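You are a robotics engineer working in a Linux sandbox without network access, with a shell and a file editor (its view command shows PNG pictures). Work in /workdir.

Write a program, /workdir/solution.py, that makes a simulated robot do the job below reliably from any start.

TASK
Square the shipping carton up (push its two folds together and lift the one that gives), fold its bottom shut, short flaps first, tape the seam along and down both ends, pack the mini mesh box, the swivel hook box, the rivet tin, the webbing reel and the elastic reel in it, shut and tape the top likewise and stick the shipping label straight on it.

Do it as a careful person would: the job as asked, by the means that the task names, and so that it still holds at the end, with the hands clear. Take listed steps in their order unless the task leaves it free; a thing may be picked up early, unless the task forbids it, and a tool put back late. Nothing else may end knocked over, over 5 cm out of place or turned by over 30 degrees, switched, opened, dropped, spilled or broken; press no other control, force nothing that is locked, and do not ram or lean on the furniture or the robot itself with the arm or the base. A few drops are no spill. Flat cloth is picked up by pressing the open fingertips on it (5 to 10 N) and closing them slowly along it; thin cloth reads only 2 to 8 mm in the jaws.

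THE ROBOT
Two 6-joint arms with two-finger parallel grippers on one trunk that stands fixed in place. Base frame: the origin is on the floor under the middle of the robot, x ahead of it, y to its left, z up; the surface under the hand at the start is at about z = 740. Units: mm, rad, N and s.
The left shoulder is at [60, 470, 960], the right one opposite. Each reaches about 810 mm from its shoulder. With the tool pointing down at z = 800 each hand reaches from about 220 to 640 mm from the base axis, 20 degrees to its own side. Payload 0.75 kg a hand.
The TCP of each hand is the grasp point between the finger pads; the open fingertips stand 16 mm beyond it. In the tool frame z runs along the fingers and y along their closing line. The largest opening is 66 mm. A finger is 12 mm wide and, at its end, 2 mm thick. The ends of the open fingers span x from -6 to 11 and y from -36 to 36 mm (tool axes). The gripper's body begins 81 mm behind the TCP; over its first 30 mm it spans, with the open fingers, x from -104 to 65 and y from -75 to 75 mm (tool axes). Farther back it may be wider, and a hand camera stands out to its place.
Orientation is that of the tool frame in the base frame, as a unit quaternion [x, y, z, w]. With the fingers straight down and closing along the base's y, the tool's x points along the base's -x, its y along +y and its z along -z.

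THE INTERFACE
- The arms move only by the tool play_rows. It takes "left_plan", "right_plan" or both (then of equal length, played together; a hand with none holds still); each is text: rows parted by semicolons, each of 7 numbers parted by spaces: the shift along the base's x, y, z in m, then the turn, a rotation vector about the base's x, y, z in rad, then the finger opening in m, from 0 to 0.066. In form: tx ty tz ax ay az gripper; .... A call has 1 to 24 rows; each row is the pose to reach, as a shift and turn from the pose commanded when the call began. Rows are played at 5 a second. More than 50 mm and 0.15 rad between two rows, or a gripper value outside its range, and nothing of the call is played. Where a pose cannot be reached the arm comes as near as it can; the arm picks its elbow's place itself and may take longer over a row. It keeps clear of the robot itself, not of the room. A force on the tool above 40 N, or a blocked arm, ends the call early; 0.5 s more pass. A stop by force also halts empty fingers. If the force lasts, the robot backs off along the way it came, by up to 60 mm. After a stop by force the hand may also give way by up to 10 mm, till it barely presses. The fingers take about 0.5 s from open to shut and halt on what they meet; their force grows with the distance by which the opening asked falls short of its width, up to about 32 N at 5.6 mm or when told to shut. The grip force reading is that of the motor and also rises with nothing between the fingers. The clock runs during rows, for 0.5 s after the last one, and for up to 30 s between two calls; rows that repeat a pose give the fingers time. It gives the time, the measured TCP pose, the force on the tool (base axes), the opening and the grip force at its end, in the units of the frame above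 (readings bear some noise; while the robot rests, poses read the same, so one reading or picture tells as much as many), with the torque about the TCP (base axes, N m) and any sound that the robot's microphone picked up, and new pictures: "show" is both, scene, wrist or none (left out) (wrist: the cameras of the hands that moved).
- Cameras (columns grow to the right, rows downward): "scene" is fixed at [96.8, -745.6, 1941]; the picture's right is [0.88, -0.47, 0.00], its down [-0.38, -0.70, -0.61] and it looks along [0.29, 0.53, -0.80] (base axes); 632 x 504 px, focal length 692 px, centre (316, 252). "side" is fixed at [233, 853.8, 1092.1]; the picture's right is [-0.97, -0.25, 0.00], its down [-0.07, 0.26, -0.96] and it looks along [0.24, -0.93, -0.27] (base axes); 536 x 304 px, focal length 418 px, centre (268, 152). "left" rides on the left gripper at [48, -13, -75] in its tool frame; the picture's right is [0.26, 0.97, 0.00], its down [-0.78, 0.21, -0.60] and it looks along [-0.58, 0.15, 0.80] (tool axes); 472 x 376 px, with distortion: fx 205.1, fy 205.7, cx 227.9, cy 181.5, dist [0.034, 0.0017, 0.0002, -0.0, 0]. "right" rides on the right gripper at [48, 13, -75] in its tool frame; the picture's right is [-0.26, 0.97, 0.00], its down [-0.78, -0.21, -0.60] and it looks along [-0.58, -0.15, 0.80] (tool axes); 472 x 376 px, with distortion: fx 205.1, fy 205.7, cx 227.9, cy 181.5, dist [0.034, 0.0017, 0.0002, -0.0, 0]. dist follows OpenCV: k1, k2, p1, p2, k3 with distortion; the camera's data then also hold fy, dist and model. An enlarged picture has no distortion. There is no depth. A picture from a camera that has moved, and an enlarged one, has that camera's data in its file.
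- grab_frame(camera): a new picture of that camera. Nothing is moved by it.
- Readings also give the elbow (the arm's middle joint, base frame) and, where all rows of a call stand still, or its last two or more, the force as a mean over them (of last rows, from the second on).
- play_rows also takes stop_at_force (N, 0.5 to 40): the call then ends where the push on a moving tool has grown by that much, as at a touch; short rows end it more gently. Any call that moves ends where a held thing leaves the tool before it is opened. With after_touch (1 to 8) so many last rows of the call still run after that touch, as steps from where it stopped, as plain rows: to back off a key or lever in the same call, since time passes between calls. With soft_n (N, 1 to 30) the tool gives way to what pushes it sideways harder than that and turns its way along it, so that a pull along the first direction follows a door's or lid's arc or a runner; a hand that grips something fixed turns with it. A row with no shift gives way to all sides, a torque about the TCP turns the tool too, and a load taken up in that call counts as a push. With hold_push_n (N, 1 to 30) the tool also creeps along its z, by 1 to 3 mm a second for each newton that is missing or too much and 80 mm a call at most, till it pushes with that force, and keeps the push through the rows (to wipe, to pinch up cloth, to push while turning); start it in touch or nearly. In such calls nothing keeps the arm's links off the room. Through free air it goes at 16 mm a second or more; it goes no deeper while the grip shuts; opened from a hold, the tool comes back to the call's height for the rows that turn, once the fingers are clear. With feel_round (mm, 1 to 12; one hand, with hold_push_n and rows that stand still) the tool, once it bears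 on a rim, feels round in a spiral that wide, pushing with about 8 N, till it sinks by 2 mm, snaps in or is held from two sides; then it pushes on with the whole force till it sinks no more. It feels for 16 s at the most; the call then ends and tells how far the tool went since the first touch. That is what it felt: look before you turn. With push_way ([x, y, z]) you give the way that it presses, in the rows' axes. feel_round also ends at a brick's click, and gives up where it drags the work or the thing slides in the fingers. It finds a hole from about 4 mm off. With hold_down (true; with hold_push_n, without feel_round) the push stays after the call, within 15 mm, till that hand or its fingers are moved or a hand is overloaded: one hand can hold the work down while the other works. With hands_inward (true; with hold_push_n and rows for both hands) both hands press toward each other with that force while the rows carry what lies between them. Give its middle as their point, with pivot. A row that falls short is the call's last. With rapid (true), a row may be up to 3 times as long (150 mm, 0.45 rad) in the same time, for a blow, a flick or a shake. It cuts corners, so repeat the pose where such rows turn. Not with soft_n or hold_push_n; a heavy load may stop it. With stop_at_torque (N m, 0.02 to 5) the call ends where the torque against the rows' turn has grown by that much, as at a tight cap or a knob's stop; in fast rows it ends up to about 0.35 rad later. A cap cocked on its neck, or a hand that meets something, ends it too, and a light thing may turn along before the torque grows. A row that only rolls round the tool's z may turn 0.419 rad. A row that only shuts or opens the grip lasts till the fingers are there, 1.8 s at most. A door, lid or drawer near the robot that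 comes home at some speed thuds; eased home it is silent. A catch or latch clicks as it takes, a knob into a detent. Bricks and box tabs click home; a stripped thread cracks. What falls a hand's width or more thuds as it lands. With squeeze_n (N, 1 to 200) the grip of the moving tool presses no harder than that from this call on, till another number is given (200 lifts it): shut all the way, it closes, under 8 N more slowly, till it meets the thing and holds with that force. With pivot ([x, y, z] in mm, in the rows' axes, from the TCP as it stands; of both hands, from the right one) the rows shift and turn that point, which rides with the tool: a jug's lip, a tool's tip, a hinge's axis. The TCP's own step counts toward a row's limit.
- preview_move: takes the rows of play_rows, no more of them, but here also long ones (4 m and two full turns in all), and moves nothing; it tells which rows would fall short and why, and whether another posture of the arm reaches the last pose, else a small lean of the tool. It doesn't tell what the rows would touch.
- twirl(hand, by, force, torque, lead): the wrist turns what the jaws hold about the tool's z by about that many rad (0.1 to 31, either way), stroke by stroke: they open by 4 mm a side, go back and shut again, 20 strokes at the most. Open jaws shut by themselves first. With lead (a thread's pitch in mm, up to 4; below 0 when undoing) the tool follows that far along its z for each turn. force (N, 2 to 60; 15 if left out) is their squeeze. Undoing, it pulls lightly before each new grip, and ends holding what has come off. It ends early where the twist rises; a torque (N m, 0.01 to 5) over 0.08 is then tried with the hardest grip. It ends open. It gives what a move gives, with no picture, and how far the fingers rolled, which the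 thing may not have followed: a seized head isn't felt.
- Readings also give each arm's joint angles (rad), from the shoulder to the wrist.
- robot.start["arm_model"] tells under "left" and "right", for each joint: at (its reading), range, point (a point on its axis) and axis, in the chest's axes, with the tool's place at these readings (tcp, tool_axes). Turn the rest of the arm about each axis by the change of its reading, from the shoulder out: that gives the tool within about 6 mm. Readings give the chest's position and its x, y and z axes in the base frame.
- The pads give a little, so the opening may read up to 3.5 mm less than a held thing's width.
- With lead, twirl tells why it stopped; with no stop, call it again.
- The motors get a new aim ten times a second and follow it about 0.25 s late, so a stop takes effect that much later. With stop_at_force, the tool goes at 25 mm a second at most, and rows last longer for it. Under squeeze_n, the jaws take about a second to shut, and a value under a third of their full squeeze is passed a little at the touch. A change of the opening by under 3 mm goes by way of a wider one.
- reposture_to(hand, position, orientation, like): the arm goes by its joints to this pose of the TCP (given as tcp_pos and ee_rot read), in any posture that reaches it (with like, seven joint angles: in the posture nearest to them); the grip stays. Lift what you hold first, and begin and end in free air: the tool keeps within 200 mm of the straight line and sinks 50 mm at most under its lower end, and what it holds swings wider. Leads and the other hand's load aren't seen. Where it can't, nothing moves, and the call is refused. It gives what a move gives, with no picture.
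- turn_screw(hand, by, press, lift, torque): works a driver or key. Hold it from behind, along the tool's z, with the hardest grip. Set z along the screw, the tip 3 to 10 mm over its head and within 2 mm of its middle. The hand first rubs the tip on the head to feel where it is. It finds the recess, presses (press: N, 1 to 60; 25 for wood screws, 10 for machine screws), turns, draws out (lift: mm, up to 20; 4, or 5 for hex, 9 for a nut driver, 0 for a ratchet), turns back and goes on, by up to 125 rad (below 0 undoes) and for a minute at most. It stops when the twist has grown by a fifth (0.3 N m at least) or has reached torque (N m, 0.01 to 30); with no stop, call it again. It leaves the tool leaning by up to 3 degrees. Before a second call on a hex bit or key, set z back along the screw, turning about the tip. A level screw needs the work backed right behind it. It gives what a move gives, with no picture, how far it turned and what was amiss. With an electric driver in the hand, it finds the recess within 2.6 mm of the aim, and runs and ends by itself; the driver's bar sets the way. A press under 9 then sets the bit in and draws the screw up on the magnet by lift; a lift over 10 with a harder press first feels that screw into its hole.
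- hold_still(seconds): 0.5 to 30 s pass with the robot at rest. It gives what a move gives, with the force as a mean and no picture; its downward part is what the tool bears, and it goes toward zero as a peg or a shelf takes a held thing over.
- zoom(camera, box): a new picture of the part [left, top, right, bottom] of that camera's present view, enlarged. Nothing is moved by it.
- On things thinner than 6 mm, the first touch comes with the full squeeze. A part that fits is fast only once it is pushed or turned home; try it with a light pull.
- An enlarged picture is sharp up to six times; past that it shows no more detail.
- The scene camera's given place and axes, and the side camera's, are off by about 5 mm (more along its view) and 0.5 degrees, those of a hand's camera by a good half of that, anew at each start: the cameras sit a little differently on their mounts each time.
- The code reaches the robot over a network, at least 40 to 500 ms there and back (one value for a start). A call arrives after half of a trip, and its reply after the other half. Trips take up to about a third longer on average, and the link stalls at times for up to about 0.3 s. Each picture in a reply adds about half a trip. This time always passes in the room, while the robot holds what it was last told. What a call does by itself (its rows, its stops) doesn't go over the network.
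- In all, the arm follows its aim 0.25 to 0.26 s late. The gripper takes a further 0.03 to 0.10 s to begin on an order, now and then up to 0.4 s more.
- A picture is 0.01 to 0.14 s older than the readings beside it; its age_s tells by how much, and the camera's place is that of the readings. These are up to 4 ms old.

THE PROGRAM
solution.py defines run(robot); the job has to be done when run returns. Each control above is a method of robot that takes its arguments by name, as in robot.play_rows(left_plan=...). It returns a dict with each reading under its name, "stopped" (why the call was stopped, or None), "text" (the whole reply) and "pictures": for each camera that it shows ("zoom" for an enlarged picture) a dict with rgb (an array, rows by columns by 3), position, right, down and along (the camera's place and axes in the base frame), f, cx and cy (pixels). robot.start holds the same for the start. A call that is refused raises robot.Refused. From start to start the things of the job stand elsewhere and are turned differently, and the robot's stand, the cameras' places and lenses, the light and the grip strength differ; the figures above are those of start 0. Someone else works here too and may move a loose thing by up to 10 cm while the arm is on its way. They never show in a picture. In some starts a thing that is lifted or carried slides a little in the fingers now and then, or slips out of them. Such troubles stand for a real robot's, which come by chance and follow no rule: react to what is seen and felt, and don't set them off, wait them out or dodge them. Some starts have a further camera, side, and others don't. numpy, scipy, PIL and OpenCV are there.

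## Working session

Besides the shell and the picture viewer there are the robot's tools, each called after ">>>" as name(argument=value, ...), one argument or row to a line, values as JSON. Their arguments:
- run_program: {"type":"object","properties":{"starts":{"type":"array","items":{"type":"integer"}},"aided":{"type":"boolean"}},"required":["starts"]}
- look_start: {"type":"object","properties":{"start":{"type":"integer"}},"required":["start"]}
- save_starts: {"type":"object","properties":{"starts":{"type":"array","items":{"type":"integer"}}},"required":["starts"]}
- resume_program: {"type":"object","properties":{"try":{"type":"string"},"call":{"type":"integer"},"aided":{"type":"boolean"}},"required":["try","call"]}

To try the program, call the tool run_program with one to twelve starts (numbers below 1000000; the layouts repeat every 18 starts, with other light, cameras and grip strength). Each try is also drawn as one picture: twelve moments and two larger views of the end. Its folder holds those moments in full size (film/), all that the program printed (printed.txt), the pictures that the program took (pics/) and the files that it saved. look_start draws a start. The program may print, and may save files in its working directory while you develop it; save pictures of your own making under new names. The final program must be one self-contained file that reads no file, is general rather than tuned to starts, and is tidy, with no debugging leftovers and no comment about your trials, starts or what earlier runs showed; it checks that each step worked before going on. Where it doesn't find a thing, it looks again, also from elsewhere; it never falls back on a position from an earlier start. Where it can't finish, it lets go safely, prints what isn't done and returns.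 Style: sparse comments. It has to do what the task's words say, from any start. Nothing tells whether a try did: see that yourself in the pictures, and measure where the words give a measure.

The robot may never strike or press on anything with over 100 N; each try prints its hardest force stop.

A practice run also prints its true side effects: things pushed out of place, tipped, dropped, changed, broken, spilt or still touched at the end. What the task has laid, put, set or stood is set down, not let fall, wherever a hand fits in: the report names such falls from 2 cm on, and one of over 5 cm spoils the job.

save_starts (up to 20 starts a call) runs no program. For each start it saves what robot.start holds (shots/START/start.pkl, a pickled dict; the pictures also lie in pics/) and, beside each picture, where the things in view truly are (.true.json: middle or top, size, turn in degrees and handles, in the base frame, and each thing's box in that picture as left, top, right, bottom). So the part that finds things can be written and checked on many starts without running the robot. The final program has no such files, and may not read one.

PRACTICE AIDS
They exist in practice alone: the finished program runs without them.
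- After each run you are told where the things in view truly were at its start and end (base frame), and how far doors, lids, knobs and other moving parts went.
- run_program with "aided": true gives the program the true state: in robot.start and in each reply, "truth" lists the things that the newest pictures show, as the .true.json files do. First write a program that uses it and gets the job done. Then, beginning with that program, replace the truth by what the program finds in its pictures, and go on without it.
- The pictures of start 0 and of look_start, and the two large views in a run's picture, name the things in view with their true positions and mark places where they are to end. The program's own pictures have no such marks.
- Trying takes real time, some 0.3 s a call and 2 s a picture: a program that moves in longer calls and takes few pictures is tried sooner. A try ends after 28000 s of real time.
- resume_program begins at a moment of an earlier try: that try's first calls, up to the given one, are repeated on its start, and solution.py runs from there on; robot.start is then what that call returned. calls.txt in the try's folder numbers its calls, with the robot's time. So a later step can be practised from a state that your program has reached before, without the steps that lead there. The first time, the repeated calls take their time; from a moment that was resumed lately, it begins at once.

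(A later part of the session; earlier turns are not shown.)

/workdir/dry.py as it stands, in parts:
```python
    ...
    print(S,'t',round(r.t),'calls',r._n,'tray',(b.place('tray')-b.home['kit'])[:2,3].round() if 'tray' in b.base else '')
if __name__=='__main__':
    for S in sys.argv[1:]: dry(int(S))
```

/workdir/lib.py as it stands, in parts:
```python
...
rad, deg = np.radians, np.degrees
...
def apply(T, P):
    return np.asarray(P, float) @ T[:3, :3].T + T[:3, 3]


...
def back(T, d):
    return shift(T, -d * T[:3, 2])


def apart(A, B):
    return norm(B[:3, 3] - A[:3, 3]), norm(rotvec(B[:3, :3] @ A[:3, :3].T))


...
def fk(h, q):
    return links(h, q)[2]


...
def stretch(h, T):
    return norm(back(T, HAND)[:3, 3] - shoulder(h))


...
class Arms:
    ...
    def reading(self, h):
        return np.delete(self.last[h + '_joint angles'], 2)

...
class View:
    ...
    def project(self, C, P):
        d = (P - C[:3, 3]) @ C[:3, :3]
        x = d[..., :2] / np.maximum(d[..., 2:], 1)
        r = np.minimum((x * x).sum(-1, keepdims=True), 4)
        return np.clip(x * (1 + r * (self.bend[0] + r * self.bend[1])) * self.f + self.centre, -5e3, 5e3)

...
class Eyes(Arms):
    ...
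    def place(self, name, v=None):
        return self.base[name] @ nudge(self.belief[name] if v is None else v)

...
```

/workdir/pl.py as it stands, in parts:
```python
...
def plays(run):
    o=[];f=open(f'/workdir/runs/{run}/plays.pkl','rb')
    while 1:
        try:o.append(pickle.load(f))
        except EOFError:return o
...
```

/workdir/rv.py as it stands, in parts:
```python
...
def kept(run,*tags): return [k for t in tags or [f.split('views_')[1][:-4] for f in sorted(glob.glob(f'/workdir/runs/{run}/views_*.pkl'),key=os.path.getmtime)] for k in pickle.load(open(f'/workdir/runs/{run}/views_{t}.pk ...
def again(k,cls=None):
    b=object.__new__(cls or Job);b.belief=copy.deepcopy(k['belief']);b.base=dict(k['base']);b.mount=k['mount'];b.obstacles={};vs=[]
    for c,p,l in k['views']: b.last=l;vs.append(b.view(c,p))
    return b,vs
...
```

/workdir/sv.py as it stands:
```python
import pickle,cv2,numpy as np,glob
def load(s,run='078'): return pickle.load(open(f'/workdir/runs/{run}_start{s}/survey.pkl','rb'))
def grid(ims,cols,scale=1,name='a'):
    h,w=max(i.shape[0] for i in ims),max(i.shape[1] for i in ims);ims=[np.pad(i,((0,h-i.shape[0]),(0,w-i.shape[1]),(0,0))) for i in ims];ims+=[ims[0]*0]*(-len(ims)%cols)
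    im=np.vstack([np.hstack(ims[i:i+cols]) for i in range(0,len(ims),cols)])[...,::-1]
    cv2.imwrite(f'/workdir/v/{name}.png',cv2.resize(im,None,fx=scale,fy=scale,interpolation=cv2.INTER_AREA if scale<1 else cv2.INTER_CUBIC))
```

```bash
cd /workdir && sed -n 260,500p src/f_carton.py
```

```text
            return {h: back(T, max(gap - 16, 0)) for h, T in poses.items()}

        path = []
        for turn in range(0, 91, 15):
            M = blend(first, upright, turn / 90)
            M[2, 3] = TABLE + 136 * np.sin(rad(turn)) + 108 * np.cos(rad(turn)) + 15
            path.append(holding(M, turn))
        path += [holding(blend(upright, up(last, 12), t), 90) for t in (.25, .5, .75, 1)]
        for h in SIDE:
            self.swing(h, holding(up(first, 90), 0, 45)[h], [holding(first, 0, 22)[h]] + [row[h] for row in path])
        self.move(**holding(first, 0, 22), gl=66, gr=0)
        self.settle(**holding(first, 0, 22))
        self.move(**holding(first, 0, 4), step=10)
        self.clasp([holding(first, 0)], hold=6)
        self.clasp(path, step=20)
        self.move(**holding(up(last, 2), 90, 16), fl=0, fr=0, step=5)
        self.move(**holding(up(last, 50), 90, 70))
        del self.obstacles['tube']
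        self.bench = BOTTOM_UP
        self.expect('carton', self.bench, LOOSE + [8] * 6, np.zeros(6))
        self.mind('carton')
        self.see_carton()

    def clasp(self, rows, force=5, **options):
        """Moves both hands while they press toward each other."""
        inward = [force * unit(apply(row['right'], TIP) - apply(row['left'], TIP)) for row in rows]
        self.move(**together(rows), fl=inward, fr=[-f for f in inward], hold_push_n=force, hands_inward=True, **options)

    def see_carton(self, hands=SIDE, **flaps):
        """Finds the carton's pose and gives it with the flaps' angles (degrees); flaps: those that moved, and whereto."""
        sweeps = [(6, rad(np.arange(-30, 31, 2)))]
        for flap, angle in flaps.items():
            self.belief.x[self.belief.at['carton'][7 + FLAPS.index(flap)]] = rad(angle)
            sweeps.append((7 + FLAPS.index(flap), rad(np.arange(-60, 98, 3))))
        self.mind('carton')
        views = [self.look(h, self.place('carton')[:3, 3], -60 * SIDE[h], 55, 340, 0) for h in hands]
        if not self.find('carton', views, 40, 12, sweeps=sweeps):
            self.seek('carton', 'right', span=110, turn=30, sweeps=sweeps)
        return self.place('carton'), dict(zip(FLAPS, deg(self.belief['carton'][7:])))

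    def fold_short(self):
        """Bends both short flaps far in, so that they stay level when let go."""
        flaps = self.centre_carton()[1]
        for _ in range(4):
            for h in ('right', 'left'):
                if flaps[h] < 15:
                    self.crack_short(self.place('carton'), h)
            K = self.place('carton')
            ways = {h: [poke(K, h, *p) for p in ((-20, 70, 8), (25, 62, 10), (46, 30, 22), (42, 0, 32), (31, -49, 32))] for h in SIDE}
            for h, way in ways.items():
                self.swing(h, way[0], way[1:], 0)
            self.settle(**{h: way[0] for h, way in ways.items()})
            self.move(**ways, step=10, press=SIDE)
            self.wait(10)
            self.move(**{h: [poke(K, h, 42, z, 32) for z in (0, 30)] for h in SIDE}, step=6)
            self.move(**{h: [poke(K, h, 30, 55, 24), poke(K, h, -35, 65, 8)] for h in SIDE}, step=30)
            self.see_carton(left=84, right=84)
            flaps = self.centre_carton()[1]
            if min(flaps['left'], flaps['right']) > 79:
                return
        raise Failed('the short flaps do not stay down')

    def crack_short(self, K, h):
        """Breaks a short flap's crease while the other hand backs the opposite wall."""
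        other, u = OTHER[h], SIDE[h] * K[:3, 0]

        def backing(gap, z=-16):
            return poke(K, other, -10 - gap, z, 10) if h == 'left' else K @ touch([-124 - gap, 0, z], -X, lean(33, 0), Y)

        fold = [poke(K, h, x, z, 8) for x, z in ((-40, 65), (-25, 60), (-6, 60), (20, 55), (44, 42), (56, 16))]
        self.swing(other, backing(30, 50), [backing(0)], 60 * (h == 'right'))
        self.swing(h, fold[0], fold[1:], 0)
        self.move(**{h: fold[1], other: backing(20)})
        self.settle(**{h: fold[1], other: backing(20)})
        self.move(**{h: fold[2], other: backing(0)}, step=10, press=SIDE)
        self.move(**{h: fold[3:5], 'f' + h[0]: [5 * u, 6 * u], 'f' + other[0]: -4 * u}, step=8, press=SIDE)
        self.move(**{h: fold[5]}, fl=0, fr=0, step=10, press=SIDE)
        self.move(**{h: fold[4::-2], other: [backing(20), backing(30, 50)]}, step=20)

    def crack_long(self):
        """Breaks the creases of the long flaps in turn, each against the other hand."""
        K = self.place('carton')
        v = K[:3, 1]

        def near(*angles, r=70):
            return [on_flap(K, 'right', angle, r, -20) for angle in angles]

        def far(*angles, r=64):
            return [on_flap(K, 'left', angle, r, -20, 54) for angle in angles]

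        def off(poses, gap):
            return shift(poses[0], gap * v)

        self.swing('right', off(near(0, r=110), -18), near(0, 55), 0)
        self.swing('left', off(far(0, r=126), 14), far(0, r=36) + far(50), 54)
        self.move(left=off(far(0, r=36), 14), right=off(near(0), -18))
        self.settle(left=off(far(0, r=36), 14), right=off(near(0), -18))
        self.move(left=far(0, r=36), right=near(0), step=8, press=SIDE)
        self.move(right=near(20), fl=-8 * v, step=8, press=SIDE)
        self.move(right=near(40, 55), fl=-3 * v, step=8, press=SIDE)
        self.move(right=near(40, 15) + [off(near(0, r=60), -15), off(near(0, r=-12), -15)] + near(0, r=-12), fl=0, step=15,
                  press=SIDE)
        self.move(left=[off(far(0, r=36), 8), off(far(0), 8)] + far(0), step=12, press=SIDE)
        self.move(left=far(20), fl=-7 * v, step=8, press=SIDE)
        self.move(left=far(40, 50), fl=-4 * v, step=8, press=SIDE)
        self.move(left=far(40, 10), fl=0, step=15, press=SIDE)
        self.move(left=far(10, r=125), right=[off(near(0, r=-12), -15), off(near(0, r=70), -30)])
        self.check_long(20)

    def gather_long(self):
        """Pushes both spread flaps in at once, so that the carton stays in its place."""
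        K, flaps = self.place('carton'), deg(self.belief['carton'][[8, 10]])
        arcs = {h: [on_flap(K, h, a, 64, 30) for a in np.linspace(angle, 65, 6)] for h, angle in zip(('right', 'left'), flaps)}
        aside = {h: shift(arc[0], 28 * SIDE[h] * K[:3, 1]) for h, arc in arcs.items()}
        for h in SIDE:
            self.swing(h, up(aside[h], 90), [aside[h]] + arcs[h], 0)
        self.move(**aside)
        self.settle(**aside)
        self.move(**arcs, step=10, press=SIDE)
        self.wait(3)
        self.move(**{h: arc[4:1:-1] + [up(arc[2], 60)] for h, arc in arcs.items()}, step=15)
        self.check_long(15)

    def check_long(self, expected):
        if min(self.see_carton(near=expected, far=expected)[1][flap] for flap in ('near', 'far')) < 3:
            raise Failed('a long flap has not folded')

    def shut_long(self):
        """Folds the long flaps down and leaves the left hand on both."""
        K, flaps = self.centre_carton()
        near, far = min(flaps['near'], 70), min(flaps['far'], 70)
        right = [on_flap(K, 'right', a, 62, 30) for a in np.linspace(near - 15, 90, 6)]
        left = [on_flap(K, 'left', a, 63, -20, 54) for a in np.linspace(far - 12, 90, 6)]
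        backing = [on_flap(K, 'left', 0, r, -20, 66) for r in (115, 14)] if far < 40 else [up(left[0], 60)] * 2
        ready = dict(left=shift(backing[1], 7 * K[:3, 1]), right=right[0])
        self.swing('left', backing[0], backing + left + [beside(K, 35), beside(K, 5)], 66)
        self.swing('right', back(right[0], 60), right, 0)
        self.move(left=shift(backing[0], 7 * K[:3, 1]))
        self.move(**ready, step=25)
        self.settle(**ready)
        self.move(left=backing[1], press=SIDE)
        self.move(right=right[1:], step=10, press=SIDE)
        self.move(fr=-5 * Z)
        self.move(left=[ready['left'], shift(left[0], 5 * K[:3, 1])], gl=54, step=15)
        self.move(left=left[1:], step=10, press=SIDE)
        self.move(fl=-7 * Z)
        self.move(right=back(right[-1], 100), fr=0)
        K, flaps = self.see_carton(['right'], near=90, far=90)
        if min(flaps['near'], flaps['far']) < 78:
            raise Failed('the long flaps do not shut')
        return K

    def carry_carton(self, stops, attitudes):
        """Pinches the long walls and takes the carton to the bench through these stops (turn, height)."""
        K, shear, last = self.place('carton'), self.belief['carton'][6], len(stops) - 1
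        plan = [(0, 50, 40), (0, 0, 20), (0, 0, 3), *((i, 0, 0) for i in range(last + 1)), (last, 0, 25), (last, 100, 45)]

        def holding(h, azimuth, tilts, i, z, gap):
            (turn, height), t = stops[i], np.clip((i - 1) / (last - 2), 0, 1)
            M = blend(K, self.bench, t)
            tilt = np.interp(turn, np.linspace(0, 180, len(tilts)), tilts)
            return on_wall(h, up(M, height + z - M[2, 3]), gap, shear * (1 - t), tilt, azimuth, turn)

        ways = {h: easiest(h, [[holding(h, a, tilts, *p) for p in plan] for a, *tilts in attitudes[h]]) for h in SIDE}
        rows = [dict(zip(ways, poses)) for poses in zip(*ways.values())]
        for h, way in ways.items():
            self.swing(h, way[0], way[1:], 66 * (h == 'left'))
        self.move(**rows[1])
        self.settle(**rows[1])
        self.move(**rows[2], step=10)
        self.clasp(rows[3:4], hold=6)
        self.clasp(rows[4:-3], step=25, turn=.14)
        self.clasp(rows[-3:-2], step=5)
        self.move(**rows[-2], fl=0, fr=0, step=8)
        self.move(**rows[-1])

    def centre_carton(self):
        """Puts the carton back on the bench where it has strayed; gives what see_carton gives."""
        for slack in (1, 1.3, 1.3):
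            K, (shear, *flaps) = self.place('carton'), self.belief['carton'][6:]
            if max(np.divide([*apart(K, self.bench), abs(shear)], [26, .14, .14])) < slack or min(flaps) < -.25:
                break
            self.carry_carton([(0, K[2, 3] - 55 + lift) for lift in (0, 10, 10, 10, 10, 7)],
                              dict(left=[(-60, 48), (-90, 48), (-115, 48)], right=[(112, 38), (125, 55), (100, 45), (110, 60)]))
            self.expect('carton', self.bench, LOOSE + [8] * 6, [0, *self.belief['carton'][7:]])
            self.see_carton()
        return self.place('carton'), dict(zip(FLAPS, deg(self.belief['carton'][7:])))

    def turn_over(self):
        self.centre_carton()
        self.bench = UPRIGHT
        self.carry_carton([(0, 854), (0, 875), (15, 890), *((turn, 925) for turn in range(30, 151, 15)), (165, 875), (180, 850),
                           (180, 822), (180, 813)], dict(left=[(-90, 60, 70, 125)], right=[(125, 55), (110, 60), (112, 38)]))
        self.expect('carton', self.bench, LOOSE + [8] * 6, [0, 0, 0, 0, 0, np.pi / 2])
        self.see_carton()

    def spread_long(self):
        """Bends the long flaps outward to let the hand in."""
        K = self.centre_carton()[0]
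        v = K[:3, 1]

        def inside(h, angle, r=70, gap=0):
            normal = Rx(-SIDE[h] * rad(angle)) @ Y * -SIDE[h]
            p = [0, SIDE[h] * (87 + r * np.sin(rad(angle))), 4 + r * np.cos(rad(angle))] + (2 + gap) * normal
            return K @ touch(p, normal, lean(20 * (h == 'left'), 0), SIDE[h] * Y)

        def bend(h):
            out, own, other = SIDE[h] * v, 'f' + h[0], 'f' + OTHER[h][0]
            self.go(h, inside(h, 0, 70, 14), step=15)
            self.move(**{h: inside(h, 0), other: -3 * Z}, step=6, press=SIDE)
            self.move(**{h: [inside(h, 10), inside(h, 20)], own: 6 * out, other: -5 * out - 4 * Z}, step=6, press=SIDE)
            self.move(**{h: [inside(h, a) for a in (40, 60, 80)], own: [f * out - 2 * Z for f in (2, 1, 0)],
                         other: -2 * out - 4 * Z}, step=8, press=SIDE)
            self.wait(5)
            self.move(**{h: [inside(h, 60), inside(h, 45)]}, fl=0, fr=0, step=10, press=SIDE)

        self.swing('right', inside('right', 0, 120, -4), [inside('right', 0), inside('right', 80)])
        self.move(right=inside('right', 0, 100, -4), gr=60)
        self.settle(right=inside('right', 0, 100, -4))
        self.move(right=inside('right', 0, 15, -4), step=15)
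        self.move(gr=0, hold=4, press=SIDE)
        self.swing('left', inside('left', 0, 110), [inside('left', 0), inside('left', 80)])
        self.move(left=inside('left', 0, 100, 14), gl=0)
        self.settle(left=inside('left', 0, 100, 14))
        bend('left')
        self.move(gr=60, hold=3)
        self.move(right=inside('right', 0, 105, -4))
        self.move(left=[inside('left', *p) for p in ((45, 70, 12), (0, 10, 12), (0, -12, 12), (0, -12, 2))], step=12, press=SIDE)
        self.move(right=inside('right', 0, 105, 14), gr=0, hold=2)
        bend('right')
        self.move(left=[inside('left', 0, 0, 8), inside('left', 0, 120, -20)], right=up(self.goal['right'], 70))
        flaps = self.see_carton(near=-40, far=-40)[1]
        if max(flaps['near'], flaps['far']) > -25:
            raise Failed('a long flap stays in the way')
```

```bash
cd /workdir && cat rv.py lg.sh rs.sh dev.py | head -120; grep -n "roll\|span\|tape\|held gun" runs/092_start5/log.txt | cut -c1-170 | head -70
```

```text
"""replay of saved finds: ks=kept('084_start13','x'); b,views=again(ks[i])"""
from vt import *
import copy
def kept(run,*tags): return [k for t in tags or [f.split('views_')[1][:-4] for f in sorted(glob.glob(f'/workdir/runs/{run}/views_*.pkl'),key=os.path.getmtime)] for k in pickle.load(open(f'/workdir/runs/{run}/views_{t}.pkl','rb'))]
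def again(k,cls=None):
    b=object.__new__(cls or Job);b.belief=copy.deepcopy(k['belief']);b.base=dict(k['base']);b.mount=k['mount'];b.obstacles={};vs=[]
    for c,p,l in k['views']: b.last=l;vs.append(b.view(c,p))
    return b,vs
def at_truth(b,k):
    T,e=k['true'];b.expect(k['name'],T,[0]*(6+len(e)),np.nan_to_num(e))
#!/bin/bash
# lg.sh run [grep-pattern] [file]
cd /workdir; for d in runs/$1*; do echo "== $d"; grep -E "${2:-.}" $d/${3:-log}.txt | sed -E 's/\. / /g; s/\.\]/]/g; s/\[ +/[/g; s/ +/ /g' | cut -c1-${W:-400} | tail -${N:-80}; done
#!/bin/bash
# rs.sh rundir tag : copies the mark and prints the call number
cd /workdir; d=runs/$1; cp $d/mark_$2.pkl resume.pkl; t=$(grep "MARK $2 " $d/log.txt | awk '{print $4}'); grep " $t s hold_still" $d/calls.txt
import os,pickle,traceback
os.system('python3 /workdir/build.py') if not os.environ.get('NOBUILD') and os.getcwd()=='/workdir' else None
from lib import *
import lib
np.set_printoptions(precision=1,suppress=True,linewidth=200)
def log(*a): print(*a,file=open('log.txt','a'))
def cframe(c): return flat(*c['centre'][:2],rad(c['yaw']))
MOCK=[]
class Mixin:
    def devinit(s):
        s.watch=['carton'];s.T={};s.S={};s.up(s.robot.start)
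        if s.robot.start['clock']>1:
            d=pickle.load(open('/workdir/resume.pkl','rb'));T=s.T;s.__dict__.update(d);s.T={**s.T,**T};log('resumed')
    def up(s,r):
        s.now={t['name'].replace('shipping carton ','').replace('shipping ',''):t for t in r.get('truth') or []};s.T.update(s.now)
    def snap(s,tag='',cams=('scene',)):
        seen={}
        for c in cams: s.up(s.robot.grab_frame(camera=c));seen.update(s.now)
        s.now=seen;o=f'[{tag}] t={s.last["clock"]} '
        for n,t in sorted(seen.items()):
            if 'now' in t:
                if 'flap' not in n or abs(t['now'])>1.5: o+=''.join(w[0] for w in n.split()).upper()+f'={t["now"]:.0f} '
            elif n in s.watch: o+=f'{n}{np.array(t.get("centre",t.get("top"))).astype(int)}y{t.get("yaw")}t{t.get("tilt")} '
        log(o)
    def st(s,hs=('left','right'),ref=None):
        o=''
        for h in hs:
            T=s.tcp(h);C=(ref or s.goal)[h]
            o+=f'{h[0]} p{T[:3,3].round()} e{T[:3,3]-C[:3,3]} r{deg(apart(T,C)[1]):.1f} F{np.array(s.last[h+"_wrist_force"]).round()} g{s.width(h)} | '
        log('   ',o)
    def mark(s,tag):
        s.last=s.robot.hold_still(seconds=0.5);s.qq={h:s.q(h) for h in SIDE}
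        pickle.dump({k:v for k,v in s.__dict__.items() if k not in('robot','last')},open(f'mark_{tag}.pkl','wb'));log('MARK',tag,'t',s.last['clock'],'call',s.robot._n-1)
    def play(s,*a,**k):
        ok=super().play(*a,**k)
        if not ok: log('STOP',s.last['clock'],str(s.last['stopped'])[:100],*[(s.tcp(h)[:3,3].round(),s.q(h).round(2).tolist()) for h in a[1]])
        elif any(apart(s.tcp(h),s.cmd[h])[1]>.12 for h in a[1]) or 'short' in s.last.get('text','')[:400]: log('OFF',s.last['clock'],[round(deg(apart(s.tcp(h),s.cmd[h])[1])) for h in a[1]],'short' in s.last.get('text','')[:400])
        return ok
    def zoomat(b,h,p,r):
        if h in SIDE or h not in b.S: b.S[h]=b.robot.grab_frame(camera=h)['pictures'][h]
        c=b.S[h];d=np.array(p)-c['position'];z=d@c['along'];u=c['cx']+c['f']*(d@c['right'])/z;v=c['cy']+c['f']*(d@c['down'])/z
        k=c['f']*r/z;H,W=c['rgb'].shape[:2]
        try: r=b.robot.zoom(camera=h,box=[int(x) for x in np.clip([u-k*1.25,v-k,u+k*1.25,v+k],0,[W,H,W,H])]);b.up(r);return r['pictures']['zoom']
        except b.robot.Refused as e: log('zoom refused',e)
class Dev(Mixin,Arms):
    def __init__(s,robot): super().__init__(robot);s.devinit()
def guard(f):
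    def run(robot):
        try: f(robot)
        except Exception: log(traceback.format_exc()[-900:])
    return run
def gun_truth(g,R0):
    d=unit(np.array(g['centre'])-g['handles'][0]);e=unit([93,17,0])
    f=lambda r:np.r_[(rot(r)@R0)@e-d,np.arccos((rot(r)@R0)[2,2])-np.radians(g['tilt']),0.05*r]
    R=rot(least_squares(f,np.zeros(3)).x)@R0
    return pose(np.array(g['centre'])+R@[141.5,-50.5,0],R)
46:   roll (210, 5, 0) true [205.  21.  13.] slant -3 H [-199.   31.  -11.] a47 g22.6
47:!! see_gun:1567 find held gun left 0.81 roller[205.  21.  13.] err[ 8.  5. -0.] rot[ 3. -1.  3.] H[-199.   33.   -6.] a46 CHEAT
48:   roll (170, -40, -8) true [172.   5. -41.] slant -7 H [-199.   30.  -10.] a48 g22.3
49:   roll (143, -52, -8) true [147.   6. -56.] slant -6 H [-198.   30.  -10.] a48 g22.1
50:   roll (136, -52, -8, 4) true [137.  19. -54.] slant -5 H [-199.   30.  -10.] a51 g22.3
51:   roll (136, -52, -8, 6) true [135.  19. -53.] slant -5 H [-200.   31.  -10.] a51 g22.9
52:   roll (136, -52, -8, 8) true [135.  10. -53.] slant -7 H [-200.   32.  -11.] a50 g23.4
53:   roll (136, -52, -8, 10) true [135.  10. -51.] slant -7 H [-200.   32.  -11.] a50 g23.7
54:   roll (136, -2, -8, 10) true [135.  11.  -3.] slant -7 H [-198.   32.  -11.] a50 g23.7
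55:   roll (141, 25, -8) true [154.  21.  23.] slant -4 H [-201.   29.  -11.] a51 g21.7
56:   roll (139, 46, -8) true [155.  18.  40.] slant -4 H [-201.   30.  -12.] a50 g21.7
57:   span True 0.52
58:   roll (106, 24, 0) true [118.  16.  17.] slant 4 H [-202.   29.  -12.] a50 g21.7
59:!! see_gun:1567 find held gun left 0.86 roller[118.  15.  18.] err[-12.  -2.  -3.] rot[-2. -1. -3.] H[-205.   30.   -9.] a49 CHEAT
60:   roll (106, 24, 0) true [109.   0.  26.] slant -0 H [-202.   31.  -12.] a50 g21.7
62:   roll (106, 16, 0) true [105.  -4.  16.] slant -2 H [-202.   30.  -12.] a50 g21.6
63:   roll (80, np.float64(16.299779087898628), 0) true [81. -4. 16.] slant -1 H [-202.   30.  -12.] a50 g21.6
64:   roll (50, np.float64(16.73651635660576), 0) true [51. -6. 16.] slant -1 H [-201.   30.  -13.] a50 g21.6
65:!! see_gun:1567 find held gun left 0.84 roller[51. -6. 16.] err[8. 1. 3.] rot[-0.  0.  2.] H[-198.   29.  -13.] a50 CHEAT
66:   roll (0, np.float64(16.453414777413172), 5) true [ 4. -0. 16.] slant 5 H [-201.   28.  -11.] a50 g21.6
67:   roll (-55, np.float64(16.50951714101234), 15) true [-46.  -3.  16.] slant 17 H [-202.   29.  -12.] a50 g21.8
68:   roll (-90, np.float64(16.295061200740975), 25) true [-79.  -3.  16.] slant 28 H [-202.   27.  -11.] a50 g21.8
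69:   roll (-120, np.float64(14.094282735636625), 35) true [-101.   -6.   16.] slant 40 H [-201.   28.  -12.] a50 g22.1
70:   roll (-147, 12, 42) true [-112.  -16.   16.] slant 47 H [-203.   26.  -11.] a50 g22.2
71:   roll (-144, -6, 48) true [-98. -23.  16.] slant 58 H [-202.   27.  -11.] a49 g23.0
72:   roll (-136, -6, 48, 4) true [-59. -21.  17.] slant 61 H [-202.   27.  -11.] a50 g23.0
74:   roll (-136, -6, 48, 6) true [-57. -20.  17.] slant 62 H [-203.   27.  -10.] a49 g23.0
76:   roll (-136, -6, 48, 8) true [-55. -22.  17.] slant 62 H [-203.   28.  -11.] a50 g22.8
78:   roll (-136, -6, 48, 10) true [-56. -23.  16.] slant 62 H [-204.   26.  -11.] a50 g22.3
80:   roll (-136, -6, 48, 12) true [-53. -26.  17.] slant 63 H [-204.   27.  -10.] a49 g22.1
82:   roll (-136, -6, 48, 14) true [-53. -26.  17.] slant 63 H [-204.   26.  -10.] a49 g21.7
83:   roll (-136, -52, 48, 14) true [-41. -20.  16.] slant 73 H [-205.   28.  -10.] a48 g23.3
84:   roll (-136, -36, 26, 3) true [-32. -31.  20.] slant 49 H [-205.   29.  -14.] a40 g27.5
86:   roll (-165, 45, 8) true [-187.  -20.   28.] slant 0 H [-203.   28.  -18.] a48 g22.2
91:   tape near 000 far 999 top 099999987643 099999875422 023556777885 000000066666 [False, False, True]
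94:   roll (210, 5, 0) true [217. -11.   3.] slant -0 H [-203.   31.    7.] a32 g21.4
95:!! see_gun:1567 find held gun left 0.85 roller[217. -11.   3.] err[-5. -5. -6.] rot[-3. -1. -0.] H[-209.   34.    6.] a31 CHEAT
96:   roll (170, -40, -8) true [169.   2. -42.] slant -9 H [-204.   32.    8.] a32 g21.4
97:   roll (143, -52, -8) true [139.   2. -51.] slant -9 H [-204.   31.    7.] a32 g21.4
98:   roll (136, -52, -8, 4) true [136.  -9. -54.] slant -7 H [-205.   31.    7.] a30 g22.9
99:   roll (136, -2, -8, 4) true [137. -13.  -4.] slant -6 H [-204.   31.    7.] a28 g23.0
100:   roll (141, 25, -8) true [143. -11.  28.] slant -7 H [-205.   31.    7.] a28 g21.6
101:   roll (139, 46, -8) true [142. -13.  39.] slant -7 H [-204.   30.    6.] a29 g21.6
102:   span True 0.58
103:   roll (106, 24, 0) true [109. -14.  24.] slant 1 H [-206.   30.    7.] a28 g21.6
104:   see_gun:1567 find held gun left 0.89 roller[109. -14.  24.] err[-2. -0. -3.] rot[ 0. -0. -0.] H[-209.   30.    8.] a28
105:   roll (106, 24, 0) true [109.   5.  27.] slant 0 H [-205.   31.    8.] a29 g21.6
107:   roll (106, 16, 0) true [106.  -4.  16.] slant 0 H [-206.   30.    7.] a28 g21.6
109:   roll (80, np.float64(13.041148747815328), 0) true [85. -7. 16.] slant 1 H [-207.   30.    6.] a28 g21.6
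111:   roll (50, np.float64(13.147121430983816), 0) true [54.  2. 16.] slant 0 H [-205.   30.    8.] a29 g21.6
112:   see_gun:1567 find held gun left 0.91 roller[56.  0. 16.] err[ 4. -3. -1.] rot[-2. -1.  1.] H[-206.   30.    8.] a28
113:   roll (0, np.float64(15.851729793772392), 5) true [-0. -5. 16.] slant 5 H [-206.   30.    7.] a28 g21.6
114:   roll (-55, np.float64(15.560716554418832), 15) true [-52.  -2.  16.] slant 15 H [-205.   30.    7.] a28 g21.6
115:   roll (-90, np.float64(15.855015743831814), 25) true [-83.  -0.  17.] slant 26 H [-205.   29.    8.] a29 g21.6
116:   roll (-120, np.float64(15.619913376423142), 35) true [-112.    1.   16.] slant 37 H [-205.   27.    8.] a28 g21.6
117:   roll (-147, 12, 42) true [-151.    0.   12.] slant 41 H [-206.   26.    9.] a28 g21.7
119:   roll (-144, -6, 48) true [-144.    1.   -7.] slant 47 H [-206.   26.    9.] a29 g21.7
121:   roll (-136, -6, 48, 4) true [-136.   -3.  -17.] slant 43 H [-207.   25.    9.] a26 g23.7
123:   roll (-136, -52, 48, 4) true [-136.   -4.  -58.] slant 43 H [-207.   27.    8.] a26 g24.1
125:   roll (-136, -36, 26, 3) true [-147.   -4.  -38.] slant 19 H [-205.   27.    8.] a26 g24.2
126:   roll (-165, 45, 8) true [-171.   -7.   44.] slant 5 H [-207.   28.    7.] a26 g21.8
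131:   tape near 990 far 999 top 999999987643 099999875422 223556777885 000000066666 [False, True, True]
134:   roll (210, 5, 0) true [213.  30.  16.] slant -2 H [-195.   30.   -6.] a48 g22.1
135:!! see_gun:1567 find held gun left 0.60 roller[213.  30.  16.] err[ -0.   5. -16.] rot[ 2. -0.  1.] H[-211.   34.   -4.] a48 CHEAT
136:   roll (170, -40, -8) true [172.   5. -38.] slant -8 H [-196.   29.   -5.] a48 g22.0
137:   roll (143, -52, -8) true [144.  -2. -57.] slant -8 H [-195.   30.   -6.] a48 g22.0
138:   roll (136, -52, -8, 4) true [135.   3. -56.] slant -7 H [-196.   32.   -5.] a49 g22.3
139:   roll (136, -52, -8, 6) true [137.   5. -54.] slant -6 H [-198.   31.   -6.] a50 g22.8
140:   roll (136, -52, -8, 8) true [136.   6. -51.] slant -8 H [-197.   33.   -5.] a50 g22.8
141:   roll (136, -52, -8, 10) true [135.  -4. -49.] slant -9 H [-197.   32.   -6.] a48 g24.1
```

```bash
cd /workdir && sed -n '40,47p;68,92p;141,175p' runs/092_start5/log.txt | cut -c1-200; grep -h "see_gun" runs/092_*/log.txt | awk '{print $NF=="CHEAT"?$(NF-1):$NF}' | tr '\n' ' '
```

```text
MARK 5 t 344.8 real 263 cpu 17 C[310 -80 876] y-32 t90 W=88 LBF=89 RBF=87 
   see_carton:1292 find carton left+right 0.93 at[360. -14.] err[1.2 0.2 0. ] -0.6 v[ 2. 87. 24. 87. 18. -0.] true[ 2. 89. 23. 87. 18.  0.]
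   see_carton:1292 find carton left+right 0.94 at[360. -14.] err[ 1.3 -0.1  0. ] -0.7 v[ 2. 87. 24. 87. 17.  0.] true[ 2. 89. 23. 87. 18.  0.]
MARK 6 t 403.8 real 312 cpu 20 BBF=18 C[311 -86 876] y-33 t90 W=88 FBF=23 LBF=89 RBF=87 
   see_carton:1292 find carton right 0.81 at[361. -12.] err[-0.2  1.1  0. ] 0.4 v[ 3. 88. 90. 86. 94.  3.] true[ 2. 90. 90. 90. 90.  0.]
   approach:985 find gun right 0.96 at[ 606. -468.] err[5.  4.7 0. ] 0.6
   roll (210, 5, 0) true [205.  21.  13.] slant -3 H [-199.   31.  -11.] a47 g22.6
!! see_gun:1567 find held gun left 0.81 roller[205.  21.  13.] err[ 8.  5. -0.] rot[ 3. -1.  3.] H[-199.   33.   -6.] a46 CHEAT
   roll (-90, np.float64(16.295061200740975), 25) true [-79.  -3.  16.] slant 28 H [-202.   27.  -11.] a50 g21.8
   roll (-120, np.float64(14.094282735636625), 35) true [-101.   -6.   16.] slant 40 H [-201.   28.  -12.] a50 g22.1
   roll (-147, 12, 42) true [-112.  -16.   16.] slant 47 H [-203.   26.  -11.] a50 g22.2
   roll (-144, -6, 48) true [-98. -23.  16.] slant 58 H [-202.   27.  -11.] a49 g23.0
   roll (-136, -6, 48, 4) true [-59. -21.  17.] slant 61 H [-202.   27.  -11.] a50 g23.0
OFF 555.5 [8] False
   roll (-136, -6, 48, 6) true [-57. -20.  17.] slant 62 H [-203.   27.  -10.] a49 g23.0
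OFF 557.9 [8] False
   roll (-136, -6, 48, 8) true [-55. -22.  17.] slant 62 H [-203.   28.  -11.] a50 g22.8
OFF 560.3 [8] False
   roll (-136, -6, 48, 10) true [-56. -23.  16.] slant 62 H [-204.   26.  -11.] a50 g22.3
OFF 562.8 [9] False
   roll (-136, -6, 48, 12) true [-53. -26.  17.] slant 63 H [-204.   27.  -10.] a49 g22.1
OFF 565.4 [9] False
   roll (-136, -6, 48, 14) true [-53. -26.  17.] slant 63 H [-204.   26.  -10.] a49 g21.7
   roll (-136, -52, 48, 14) true [-41. -20.  16.] slant 73 H [-205.   28.  -10.] a48 g23.3
   roll (-136, -36, 26, 3) true [-32. -31.  20.] slant 49 H [-205.   29.  -14.] a40 g27.5
OFF 581.9 [10] False
   roll (-165, 45, 8) true [-187.  -20.   28.] slant 0 H [-203.   28.  -18.] a48 g22.2
OFF 593.8 [7] False
OFF 604.0 [7] False
   seek:964 find gun right 0.95 at[ 619. -481.] err[0.7 2.7 0. ] -0.6
   see_carton:1292 find carton left+right 0.60 at[359.  -9.] err[-0.4  0.2  0. ] 0.2 v[ 2. 85. 88. 84. 91.  0.] true[ 2. 90. 90. 90. 90.  0.]
   tape near 000 far 999 top 099999987643 099999875422 023556777885 000000066666 [False, False, True]
   see_carton:1292 find carton right 0.77 at[359.  -8.] err[ 0.9 -1.1  0. ] 0.2 v[ 3. 87. 81. 85. 90.  0.] true[ 2. 90. 90. 90. 90.  0.]
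   roll (136, -52, -8, 10) true [135.  -4. -49.] slant -9 H [-197.   32.   -6.] a48 g24.1
   roll (136, -2, -8, 10) true [134.  -1.  -2.] slant -9 H [-196.   31.   -6.] a49 g24.1
   roll (141, 25, -8) true [151.  10.  22.] slant -6 H [-198.   31.   -7.] a50 g21.8
   roll (139, 46, -8) true [148.  10.  40.] slant -6 H [-198.   30.   -6.] a50 g21.8
   span True 0.58
   roll (106, 24, 0) true [117.   9.  19.] slant 2 H [-199.   30.   -6.] a50 g21.8
   see_gun:1567 find held gun left 0.83 roller[117.   9.  19.] err[-5. -3. -0.] rot[-3. -1. -2.] H[-200.   30.   -5.] a49
   roll (106, 24, 0) true [109.   1.  27.] slant 1 H [-198.   30.   -7.] a50 g21.8
OFF 951.0 [7] False
   roll (106, 16, 0) true [108.  -1.  16.] slant -1 H [-199.   30.   -7.] a49 g21.8
   roll (80, np.float64(15.087517307581265), 0) true [88. -8. 16.] slant 0 H [-198.   30.   -7.] a49 g21.8
   roll (50, np.float64(14.06588110923235), 0) true [57. -9. 17.] slant -0 H [-198.   29.   -7.] a49 g21.8
   see_gun:1567 find held gun left 0.91 roller[57. -9. 17.] err[ 4.  1. -1.] rot[-0. -0.  1.] H[-199.   29.   -6.] a49
   roll (0, np.float64(15.292623149063274), 5) true [-1. -5. 16.] slant 4 H [-199.   29.   -6.] a50 g21.8
   roll (-55, np.float64(15.470843635879191), 15) true [-43.  -4.  16.] slant 16 H [-198.   28.   -6.] a49 g21.8
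   roll (-90, np.float64(14.270544807256897), 25) true [-76.  -4.  16.] slant 28 H [-198.   27.   -7.] a49 g22.0
   roll (-120, np.float64(13.095516675942463), 35) true [-102.   -1.   16.] slant 40 H [-199.   27.   -6.] a50 g22.4
   roll (-147, 12, 42) true [-110.  -17.   16.] slant 48 H [-199.   27.   -6.] a50 g22.4
   roll (-144, -6, 48) true [-102.  -19.   17.] slant 57 H [-199.   28.   -6.] a49 g23.0
   roll (-136, -6, 48, 4) true [-63. -18.  17.] slant 61 H [-199.   27.   -5.] a48 g23.2
OFF 994.1 [8] False
   roll (-136, -6, 48, 6) true [-60. -17.  17.] slant 62 H [-200.   27.   -5.] a49 g23.0
OFF 996.5 [8] False
   roll (-136, -6, 48, 8) true [-59. -17.  17.] slant 63 H [-199.   27.   -6.] a49 g22.6
OFF 998.9 [8] False
   roll (-136, -6, 48, 10) true [-57. -18.  17.] slant 63 H [-200.   27.   -6.] a49 g22.4
OFF 1001.3 [8] False
   roll (-136, -6, 48, 12) true [-55. -19.  17.] slant 64 H [-199.   26.   -6.] a50 g22.1
OFF 1003.7 [9] False
   roll (-136, -6, 48, 14) true [-58. -20.  17.] slant 63 H [-201.   26.   -5.] a49 g22.0
   roll (-136, -52, 48, 14) true [-46. -17.  17.] slant 74 H [-201.   27.   -6.] a47 g23.9
   roll (-136, -36, 26, 3) true [-34. -18.  19.] slant 48 H [-200.   30.   -9.] a42 g27.5
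OFF 1020.0 [10] False
   roll (-165, 45, 8) true [-184.   -6.   36.] slant 2 H [-198.   28.  -12.] a49 g21.9
OFF 1032.0 [7] False
a36 a37 a37 a35 a37 a36 a39 a39 a40 a35 a35 a35 a37 a37 a37 a39 a40 a40 a35 a36 a36 a36 a36 a36 a46 a49 a50 a31 a28 a28 a48 a49 a49 a42 a45 a44 a37 a37 a37 a39 a40 a39 a43 a44 a44 a42 a43 a43 
```

```bash
cd /workdir && grep -n "fetch_gun" runs/092_start5/trace.txt | cut -c1-160 | head -30; grep -n "fetch_gun" runs/092_start2/trace.txt | cut -c1-160 | head -10
```

```text
93:456.1 fetch_gun:1540 r p[ 440 -374  803] e[-1 -3  3] r0 F[ 7  2 -3] g60 | 
94:457.0 fetch_gun:1541 r p[ 440 -370  800] e[-1  1 -0] r0 F[-5 -2  1] g60 | 
95:458.3 fetch_gun:1542 r p[ 440 -371  755] e[-0  1 -0] r0 F[1 0 2] g60 | 
96:463.0 fetch_gun:1544 r p[ 438 -372  751] e[-2 -1 -3] r1 F[-2 -1  4] g22 | 
97:466.1 fetch_gun:1553 r p[ 503 -389  877] e[ 2  3 -2] r0 F[-6 -1 -4] g22 | 
98:467.6 fetch_gun:1554 r p[ 504 -388  878] e[0 0 0] r0 F[-8 -1 -2] g22 | 
99:470.1 fetch_gun:1555 r p[ 563 -424  936] e[-2  4  3] r2 F[-18   0   3] g23 | 
100:475.5 fetch_gun:1557 r p[ 565 -132 1100] e[ 6  1 -8] r3 F[-7 -4 -6] g23 | 
156:683.9 fetch_gun:1540 r p[ 453 -381  801] e[-0  0  1] r0 F[ 6  1 -3] g60 | 
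157:685.4 fetch_gun:1542 r p[ 450 -382  757] e[-3 -1  2] r0 F[ 0 -0  3] g60 | 
158:686.3 fetch_gun:1543 r p[ 455 -381  754] e[ 2  0 -1] r0 F[-6 -1  2] g60 | 
159:687.2 fetch_gun:1543 r p[ 451 -382  755] e[-1 -1 -0] r0 F[ 6  1 -3] g60 | 
160:691.9 fetch_gun:1544 r p[ 450 -382  755] e[-1  0  0] r0 F[3 1 0] g22 | 
161:695.0 fetch_gun:1553 r p[ 515 -403  877] e[ 2 -0 -3] r0 F[-8 -2 -4] g22 | 
162:696.5 fetch_gun:1554 r p[ 517 -403  878] e[0 0 0] r0 F[-8 -1 -3] g22 | 
163:699.1 fetch_gun:1555 r p[ 578 -442  929] e[ 2 -1 -4] r1 F[-12   1  -5] g22 | 
164:704.6 fetch_gun:1557 r p[ 560 -127 1109] e[3 4 0] r2 F[-7 -4 -6] g21 | 
213:891.5 fetch_gun:1540 r p[ 453 -383  806] e[1 2 6] r0 F[ 6  1 -3] g60 | 
214:892.5 fetch_gun:1541 r p[ 451 -385  798] e[-1  0 -2] r0 F[0 0 1] g60 | 
215:893.4 fetch_gun:1541 r p[ 451 -385  798] e[-1  0 -2] r0 F[-2 -1 -1] g60 | 
216:894.4 fetch_gun:1541 r p[ 452 -386  801] e[ 0 -1  1] r0 F[ 0  0 -5] g60 | 
217:895.9 fetch_gun:1542 r p[ 450 -386  755] e[-2 -1 -0] r0 F[ 0 -0  3] g60 | 
218:896.8 fetch_gun:1543 r p[ 452 -385  755] e[ 0  0 -0] r0 F[-5 -1  1] g60 | 
219:901.5 fetch_gun:1544 r p[ 454 -385  755] e[ 1 -0 -0] r0 F[0 1 3] g22 | 
220:904.7 fetch_gun:1553 r p[ 512 -409  876] e[-0 -2 -4] r0 F[-8 -1 -3] g22 | 
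221:906.2 fetch_gun:1554 r p[ 513 -408  877] e[0 0 0] r0 F[-7 -0 -2] g22 | 
222:908.7 fetch_gun:1555 r p[ 574 -444  935] e[-0  1  3] r2 F[-19   1   4] g23 | 
223:914.2 fetch_gun:1557 r p[ 559 -126 1100] e[ 2  3 -9] r3 F[-7 -4 -7] g22 | 
421:1609.4 fetch_gun:1540 r p[ 447 -392  804] e[-1 -2  4] r0 F[ 6  1 -3] g60 | 
422:1610.3 fetch_gun:1541 r p[ 446 -391  800] e[-2 -1 -0] r0 F[2 0 3] g60 | 
97:436.1 fetch_gun:1540 r p[ 374 -435  803] e[ 0 -1  3] r0 F[ 6  0 -4] g60 | 
98:437.0 fetch_gun:1541 r p[ 371 -435  799] e[-2 -1 -1] r0 F[2 0 2] g60 | 
99:437.8 fetch_gun:1541 r p[ 373 -434  800] e[-0  0 -0] r0 F[-5 -0  0] g60 | 
100:439.1 fetch_gun:1542 r p[ 372 -435  755] e[-1 -0 -0] r0 F[ 2 -0  2] g60 | 
101:443.7 fetch_gun:1544 r p[ 371 -436  754] e[-1 -1 -1] r0 F[1 0 4] g23 | 
102:446.9 fetch_gun:1553 r p[ 435 -414  876] e[ 2 -1 -4] r1 F[-6 -2 -2] g23 | 
103:448.3 fetch_gun:1554 r p[ 435 -413  876] e[0 0 0] r0 F[-6 -1 -3] g22 | 
104:450.8 fetch_gun:1555 r p[ 472 -394  914] e[ 1 -0 -3] r1 F[-9 -3 -5] g22 | 
105:459.0 fetch_gun:1557 r p[ 564 -131 1105] e[ 6 -1 -3] r3 F[-8 -4 -8] g21 | 
290:1074.5 fetch_gun:1540 r p[ 375 -432  804] e[0 2 4] r0 F[ 5  1 -3] g60 | 
```

```bash
cd /workdir && cat > pp.py <<'E'
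import sys,pickle
from lib import *
np.set_printoptions(precision=1,suppress=True,linewidth=200)
def plays(run):
    f=open(f'/workdir/runs/{run}/plays.pkl','rb')
    try:
        while 1: yield pickle.load(f)
    except EOFError: pass
if __name__=='__main__':
    a,b=map(float,sys.argv[2:4])
    for p in plays(sys.argv[1]):
        l=p['last']
        if a<=l['clock']<=b:
            o='%.1f %s %s '%(l['clock'],p['at'],l['stopped'] or '')
            for h in p['hands']:
                q=np.delete(l[h+'_joint angles'],2);T=fk(h,q);o+='%s p%s e%s r%.0f q%s w%s s%.0f F%s| '%(h[0],T[:3,3].round(),(T-p['cmd'][h])[:3,3].round(),deg(apart(T,p['cmd'][h])[1]),deg(q).round(),back(T,200)[:3,3].round(),stretch(h,T),np.round(l[h+'_wrist_force']))
            print(o.replace('.]',']').replace('. ',' '))
            if len(sys.argv)>4: print('   ',l['text'][:int(sys.argv[4])].replace('\n',' / '))
E
python3 pp.py 092_start5 535 557 150; python3 pp.py 092_start5 765 800 | head -8
```

```text
535.7 draw:1580  r p[ 303   42 1145] e[ 1 -3 14] r2 q[ 74  21  56 -29  70  10] w[ 187  -34 1289] s561 F[-1 -6  1]| 
    clock: 535.7 / left_tcp_pos: [402.4, 43.8, 945.2] / left_ee_rot: [0.801, 0.507, -0.268, 0.172] / left_wrist_force: [2.8, -1.9, 10.4] / left_still pressing wit
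539.8 draw:1580  r p[ 242   81 1138] e[ 1 -3 11] r3 q[ 85  29  46 -41  78  14] w[ 106   17 1269] s579 F[  0 -10   0]| 
    clock: 539.8 / left_tcp_pos: [402.4, 43.9, 945.2] / left_ee_rot: [0.801, 0.507, -0.268, 0.172] / left_wrist_force: [2.0, -1.0, 9.7] / left_still pressing with
543.6 draw:1580  r p[ 187  108 1121] e[ 1 -1 14] r3 q[ 93  39  35 -52  86  14] w[  33   54 1236] s593 F[ 2 -4  2]| 
    clock: 543.6 / left_tcp_pos: [402.5, 44.0, 945.2] / left_ee_rot: [0.801, 0.507, -0.267, 0.172] / left_wrist_force: [2.5, -2.0, 10.0] / left_still pressing wit
546.8 stroke:1632  r p[ 149  117 1107] e[-3  1  3] r2 q[ 98  44  32 -59  90  14] w[ -17   67 1206] s596 F[  2 -12  -5]| 
    clock: 546.8 / left_tcp_pos: [402.4, 44.1, 945.2] / left_ee_rot: [0.802, 0.507, -0.267, 0.171] / left_wrist_force: [2.4, -1.6, 8.8] / left_still pressing with
549.6 stroke:1633  r p[ 137  120 1083] e[-3 -3  7] r2 q[100  46  35 -65  90  16] w[ -40   76 1167] s593 F[  2 -11   2]| 
    clock: 549.6 / left_tcp_pos: [402.4, 44.1, 945.2] / left_ee_rot: [0.802, 0.507, -0.267, 0.171] / left_wrist_force: [1.9, -0.7, 10.5] / left_still pressing wit
553.1 bear:1592  r p[ 170  113 1073] e[-2  1 -2] r2 q[ 97  47  37 -67  91  15] w[ -12   85 1150] s591 F[  2 -11   1]| 
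    clock: 553.1 / left_tcp_pos: [402.4, 44.1, 945.2] / left_ee_rot: [0.802, 0.507, -0.267, 0.171] / left_wrist_force: [2.0, -1.8, 9.9] / left_mean force: [1.73, 
555.5 bear:1592  r p[ 170  113 1072] e[ 1  1 -7] r4 q[ 98  48  36 -68  91  15] w[ -13   86 1147] s592 F[  2 -12  -1]| 
    clock: 555.5 / left_tcp_pos: [402.4, 44.1, 945.2] / left_ee_rot: [0.802, 0.507, -0.267, 0.171] / left_wrist_force: [1.6, -1.3, 8.5] / left_mean force: [1.8, -
768.0 stroke:1632  r p[ 125  133 1119] e[-5 -1 -4] r2 q[100  28  65 -72  62  36] w[ -25   15 1179] s539 F[  2 -10  -5]| 
770.6 stroke:1633  r p[ 118  140 1089] e[ 1 -3 -4] r2 q[101  32  65 -76  65  37] w[ -39   28 1143] s540 F[  2 -10  -5]| 
773.3 bear:1592  r p[ 134  135 1087] e[-19   8 -19] r5 q[100  32  67 -79  66  35] w[ -29   29 1135] s536 F[-4 14 -4]| 
777.7 stroke:1634  r p[ 133  133 1048] e[-18   0   6] r5 q[100  34  73 -83  64  42] w[ -29   26 1093] s521 F[-5  3  1]| 
785.5 stroke:1635  r p[ 193   96 1097] e[-19   7 -17] r4 q[ 91  18  83 -71  49  48] w[  52  -26 1170] s491 F[-3  5 -8]| 
789.1 stroke:1636  r p[ 219   78 1181] e[  2   3 -21] r3 q[ 84  10  75 -44  45  37] w[ 106  -60 1270] s516 F[ 0  3 -7]| 
792.1 seal:1498  l p[ 446  100 1007] e[ 2 -2 -1] r0 q[ 31  32  61  37  85 -87] w[ 499  209 1166] s551 F[-8  4 -2]| 
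```

```bash
cd /workdir && cat vt.py | head -60; cat > t1.py <<'E'
from rv import *
ims=[]
for k in kept('092_start2',13):
    if k['name']=='tape':
        b,vs=again(k);v=vs[0];K=b.place('carton');print([x.camera for x in vs])
        v=vs[2];uv=v.project(b.eye(v),apply(K,[[-123,0,-29]]))[0].astype(int)
        im=v.rgb.copy()
        for z in(-10,-29,-48):
            for y in (-13,-8,8,13,-44,-39,-34,34,39,44):
                p=v.project(b.eye(v),apply(K,[[-123,y,z]]))[0].astype(int);im[p[1],p[0]]=(0,255,0)
        ims.append(cv2.resize(im[max(uv[1]-70,0):uv[1]+60,uv[0]-80:uv[0]+80],None,fx=3,fy=3,interpolation=cv2.INTER_CUBIC))
cv2.imwrite('v/a.png',np.hstack(ims)[...,::-1])
E
python3 t1.py
```

```text
"""offline vision helpers"""
from dev import *
from sv import *
class Fake:
    def __init__(s,start): s.start=start
S0=pickle.load(open('/workdir/shots/13/start.pkl','rb'))
M0={h:inv(pose(S0[h+'_tcp_pos'],Rotation.from_quat(S0[h+'_ee_rot']).as_matrix()))@camera_pose(S0['pictures'][h]) for h in SIDE}
def start_of(D):
    if 'left_joint angles' not in D[0]['last']:
        last={h+'_grip_width':66 for h in SIDE}
        for k,o in enumerate(D):
            if k in(4,9): last['left_joint angles']=D[3 if k==4 else 0]['last']['left_joint angles']
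            for h in SIDE:
                if h in o['pics']: last[h+'_joint angles']=np.insert(ik(h,camera_pose(o['pics'][h])@inv(M0[h])),2,0)
            o['last']=dict(last)
    return dict(D[0]['last'],pictures=D[0]['pics'])
def at(b,o,*cams):
    b.last=o['last'];return [b.view(c,o['pics'][c]) for c in (cams or o['pics'])]
def draw(b,v,names,k=2,crop=None):
    im=cv2.resize(v.rgb,None,fx=k,fy=k,interpolation=cv2.INTER_CUBIC);m=cv2.resize(v.free,None,fx=k,fy=k)==0;im[m]=im[m]*.6+[80,0,80];C=b.eye(v)
    for n in names:
        s=b.shape(n)
        for a in v.project(C,s.edges[v.visible(C,s)]): cv2.line(im,*[tuple(((x+.5)*k*8-4).astype(int).tolist()) for x in a],(0,255,0),1,cv2.LINE_AA,3)
    return im[:crop]
def ortho(b,v,T,x0,x1,y0,y1,z,k=3,g=20):
    Xs,Ys=np.meshgrid(np.arange(x0,x1,1/k),np.arange(y1,y0,-1/k));uv=v.project(b.eye(v),apply(T,np.dstack([Xs,Ys,0*Xs+z])))
    im=cv2.remap(v.rgb,uv.astype(np.float32),None,cv2.INTER_CUBIC)
    for x in range(-600,600,g):
        for y in range(-600,600,g): cv2.circle(im,(int((x-x0)*k),int((y1-y)*k)),3 if x%100==0 and y%100==0 else 1,(0,255,0),-1)
    return im
def truth(o,n):
    T=o['truth']
    if n=='gun': g=T['blue tape gun'];return pose([*g['centre'][:2],769],Rz(rad(g['yaw'])))@pose([141.5,-50.5,0])
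    if n=='label': t=T[n];return pose(t['centre'],Rz(rad(t['yaw']+90)))
    if n=='carton': t=T[n];return flat(*t['centre'][:2],rad(t['yaw']))
    t=T[n];return flat(*t['centre'][:2],rad(t['yaw']),744)
def calibrated(s):
    D=load(s);b=Eyes(Fake(start_of(D)));ok=[b.sight_fingers(h,D[0]['pics'][h]) for h in SIDE]
    v,=at(b,D[0],'left');b.expect('kit',flat(530,350,0),[0]*6);T=b.place('kit',b.search('kit',[v],230,180))
    b.expect('tray',T,[30,30,0,0,0,10])
    for n,p in KIT.items(): b.expect(n,T@pose([*p,4]),[30,30,0,0,0,10*('box' in n)])
    for k in (0,1,2,3): ok.append(b.locate_kit(at(b,D[k],'left')[0],45 if k else 5,8))
    v,=at(b,D[0],'right')
    for n,T,span,turn in (('gun',flat(550,-420,0,769),200,60),('label',flat(660,-370,0,815),160,60)):
        b.expect(n,T,[0]*6);b.expect(n,b.place(n,b.search(n,[v],span,turn)),[30,30,0,0,0,10]);ok.append(b.attempt([n],[v]))
    for k,n in ((4,'gun'),(5,'gun'),(6,'label'),(7,'gun')): ok.append(b.locate(n,at(b,D[k]),40,8))
    return D,b,ok
['left', 'right', 'left', 'right']
['left', 'right', 'left', 'right']
['left', 'right', 'left', 'right']
```

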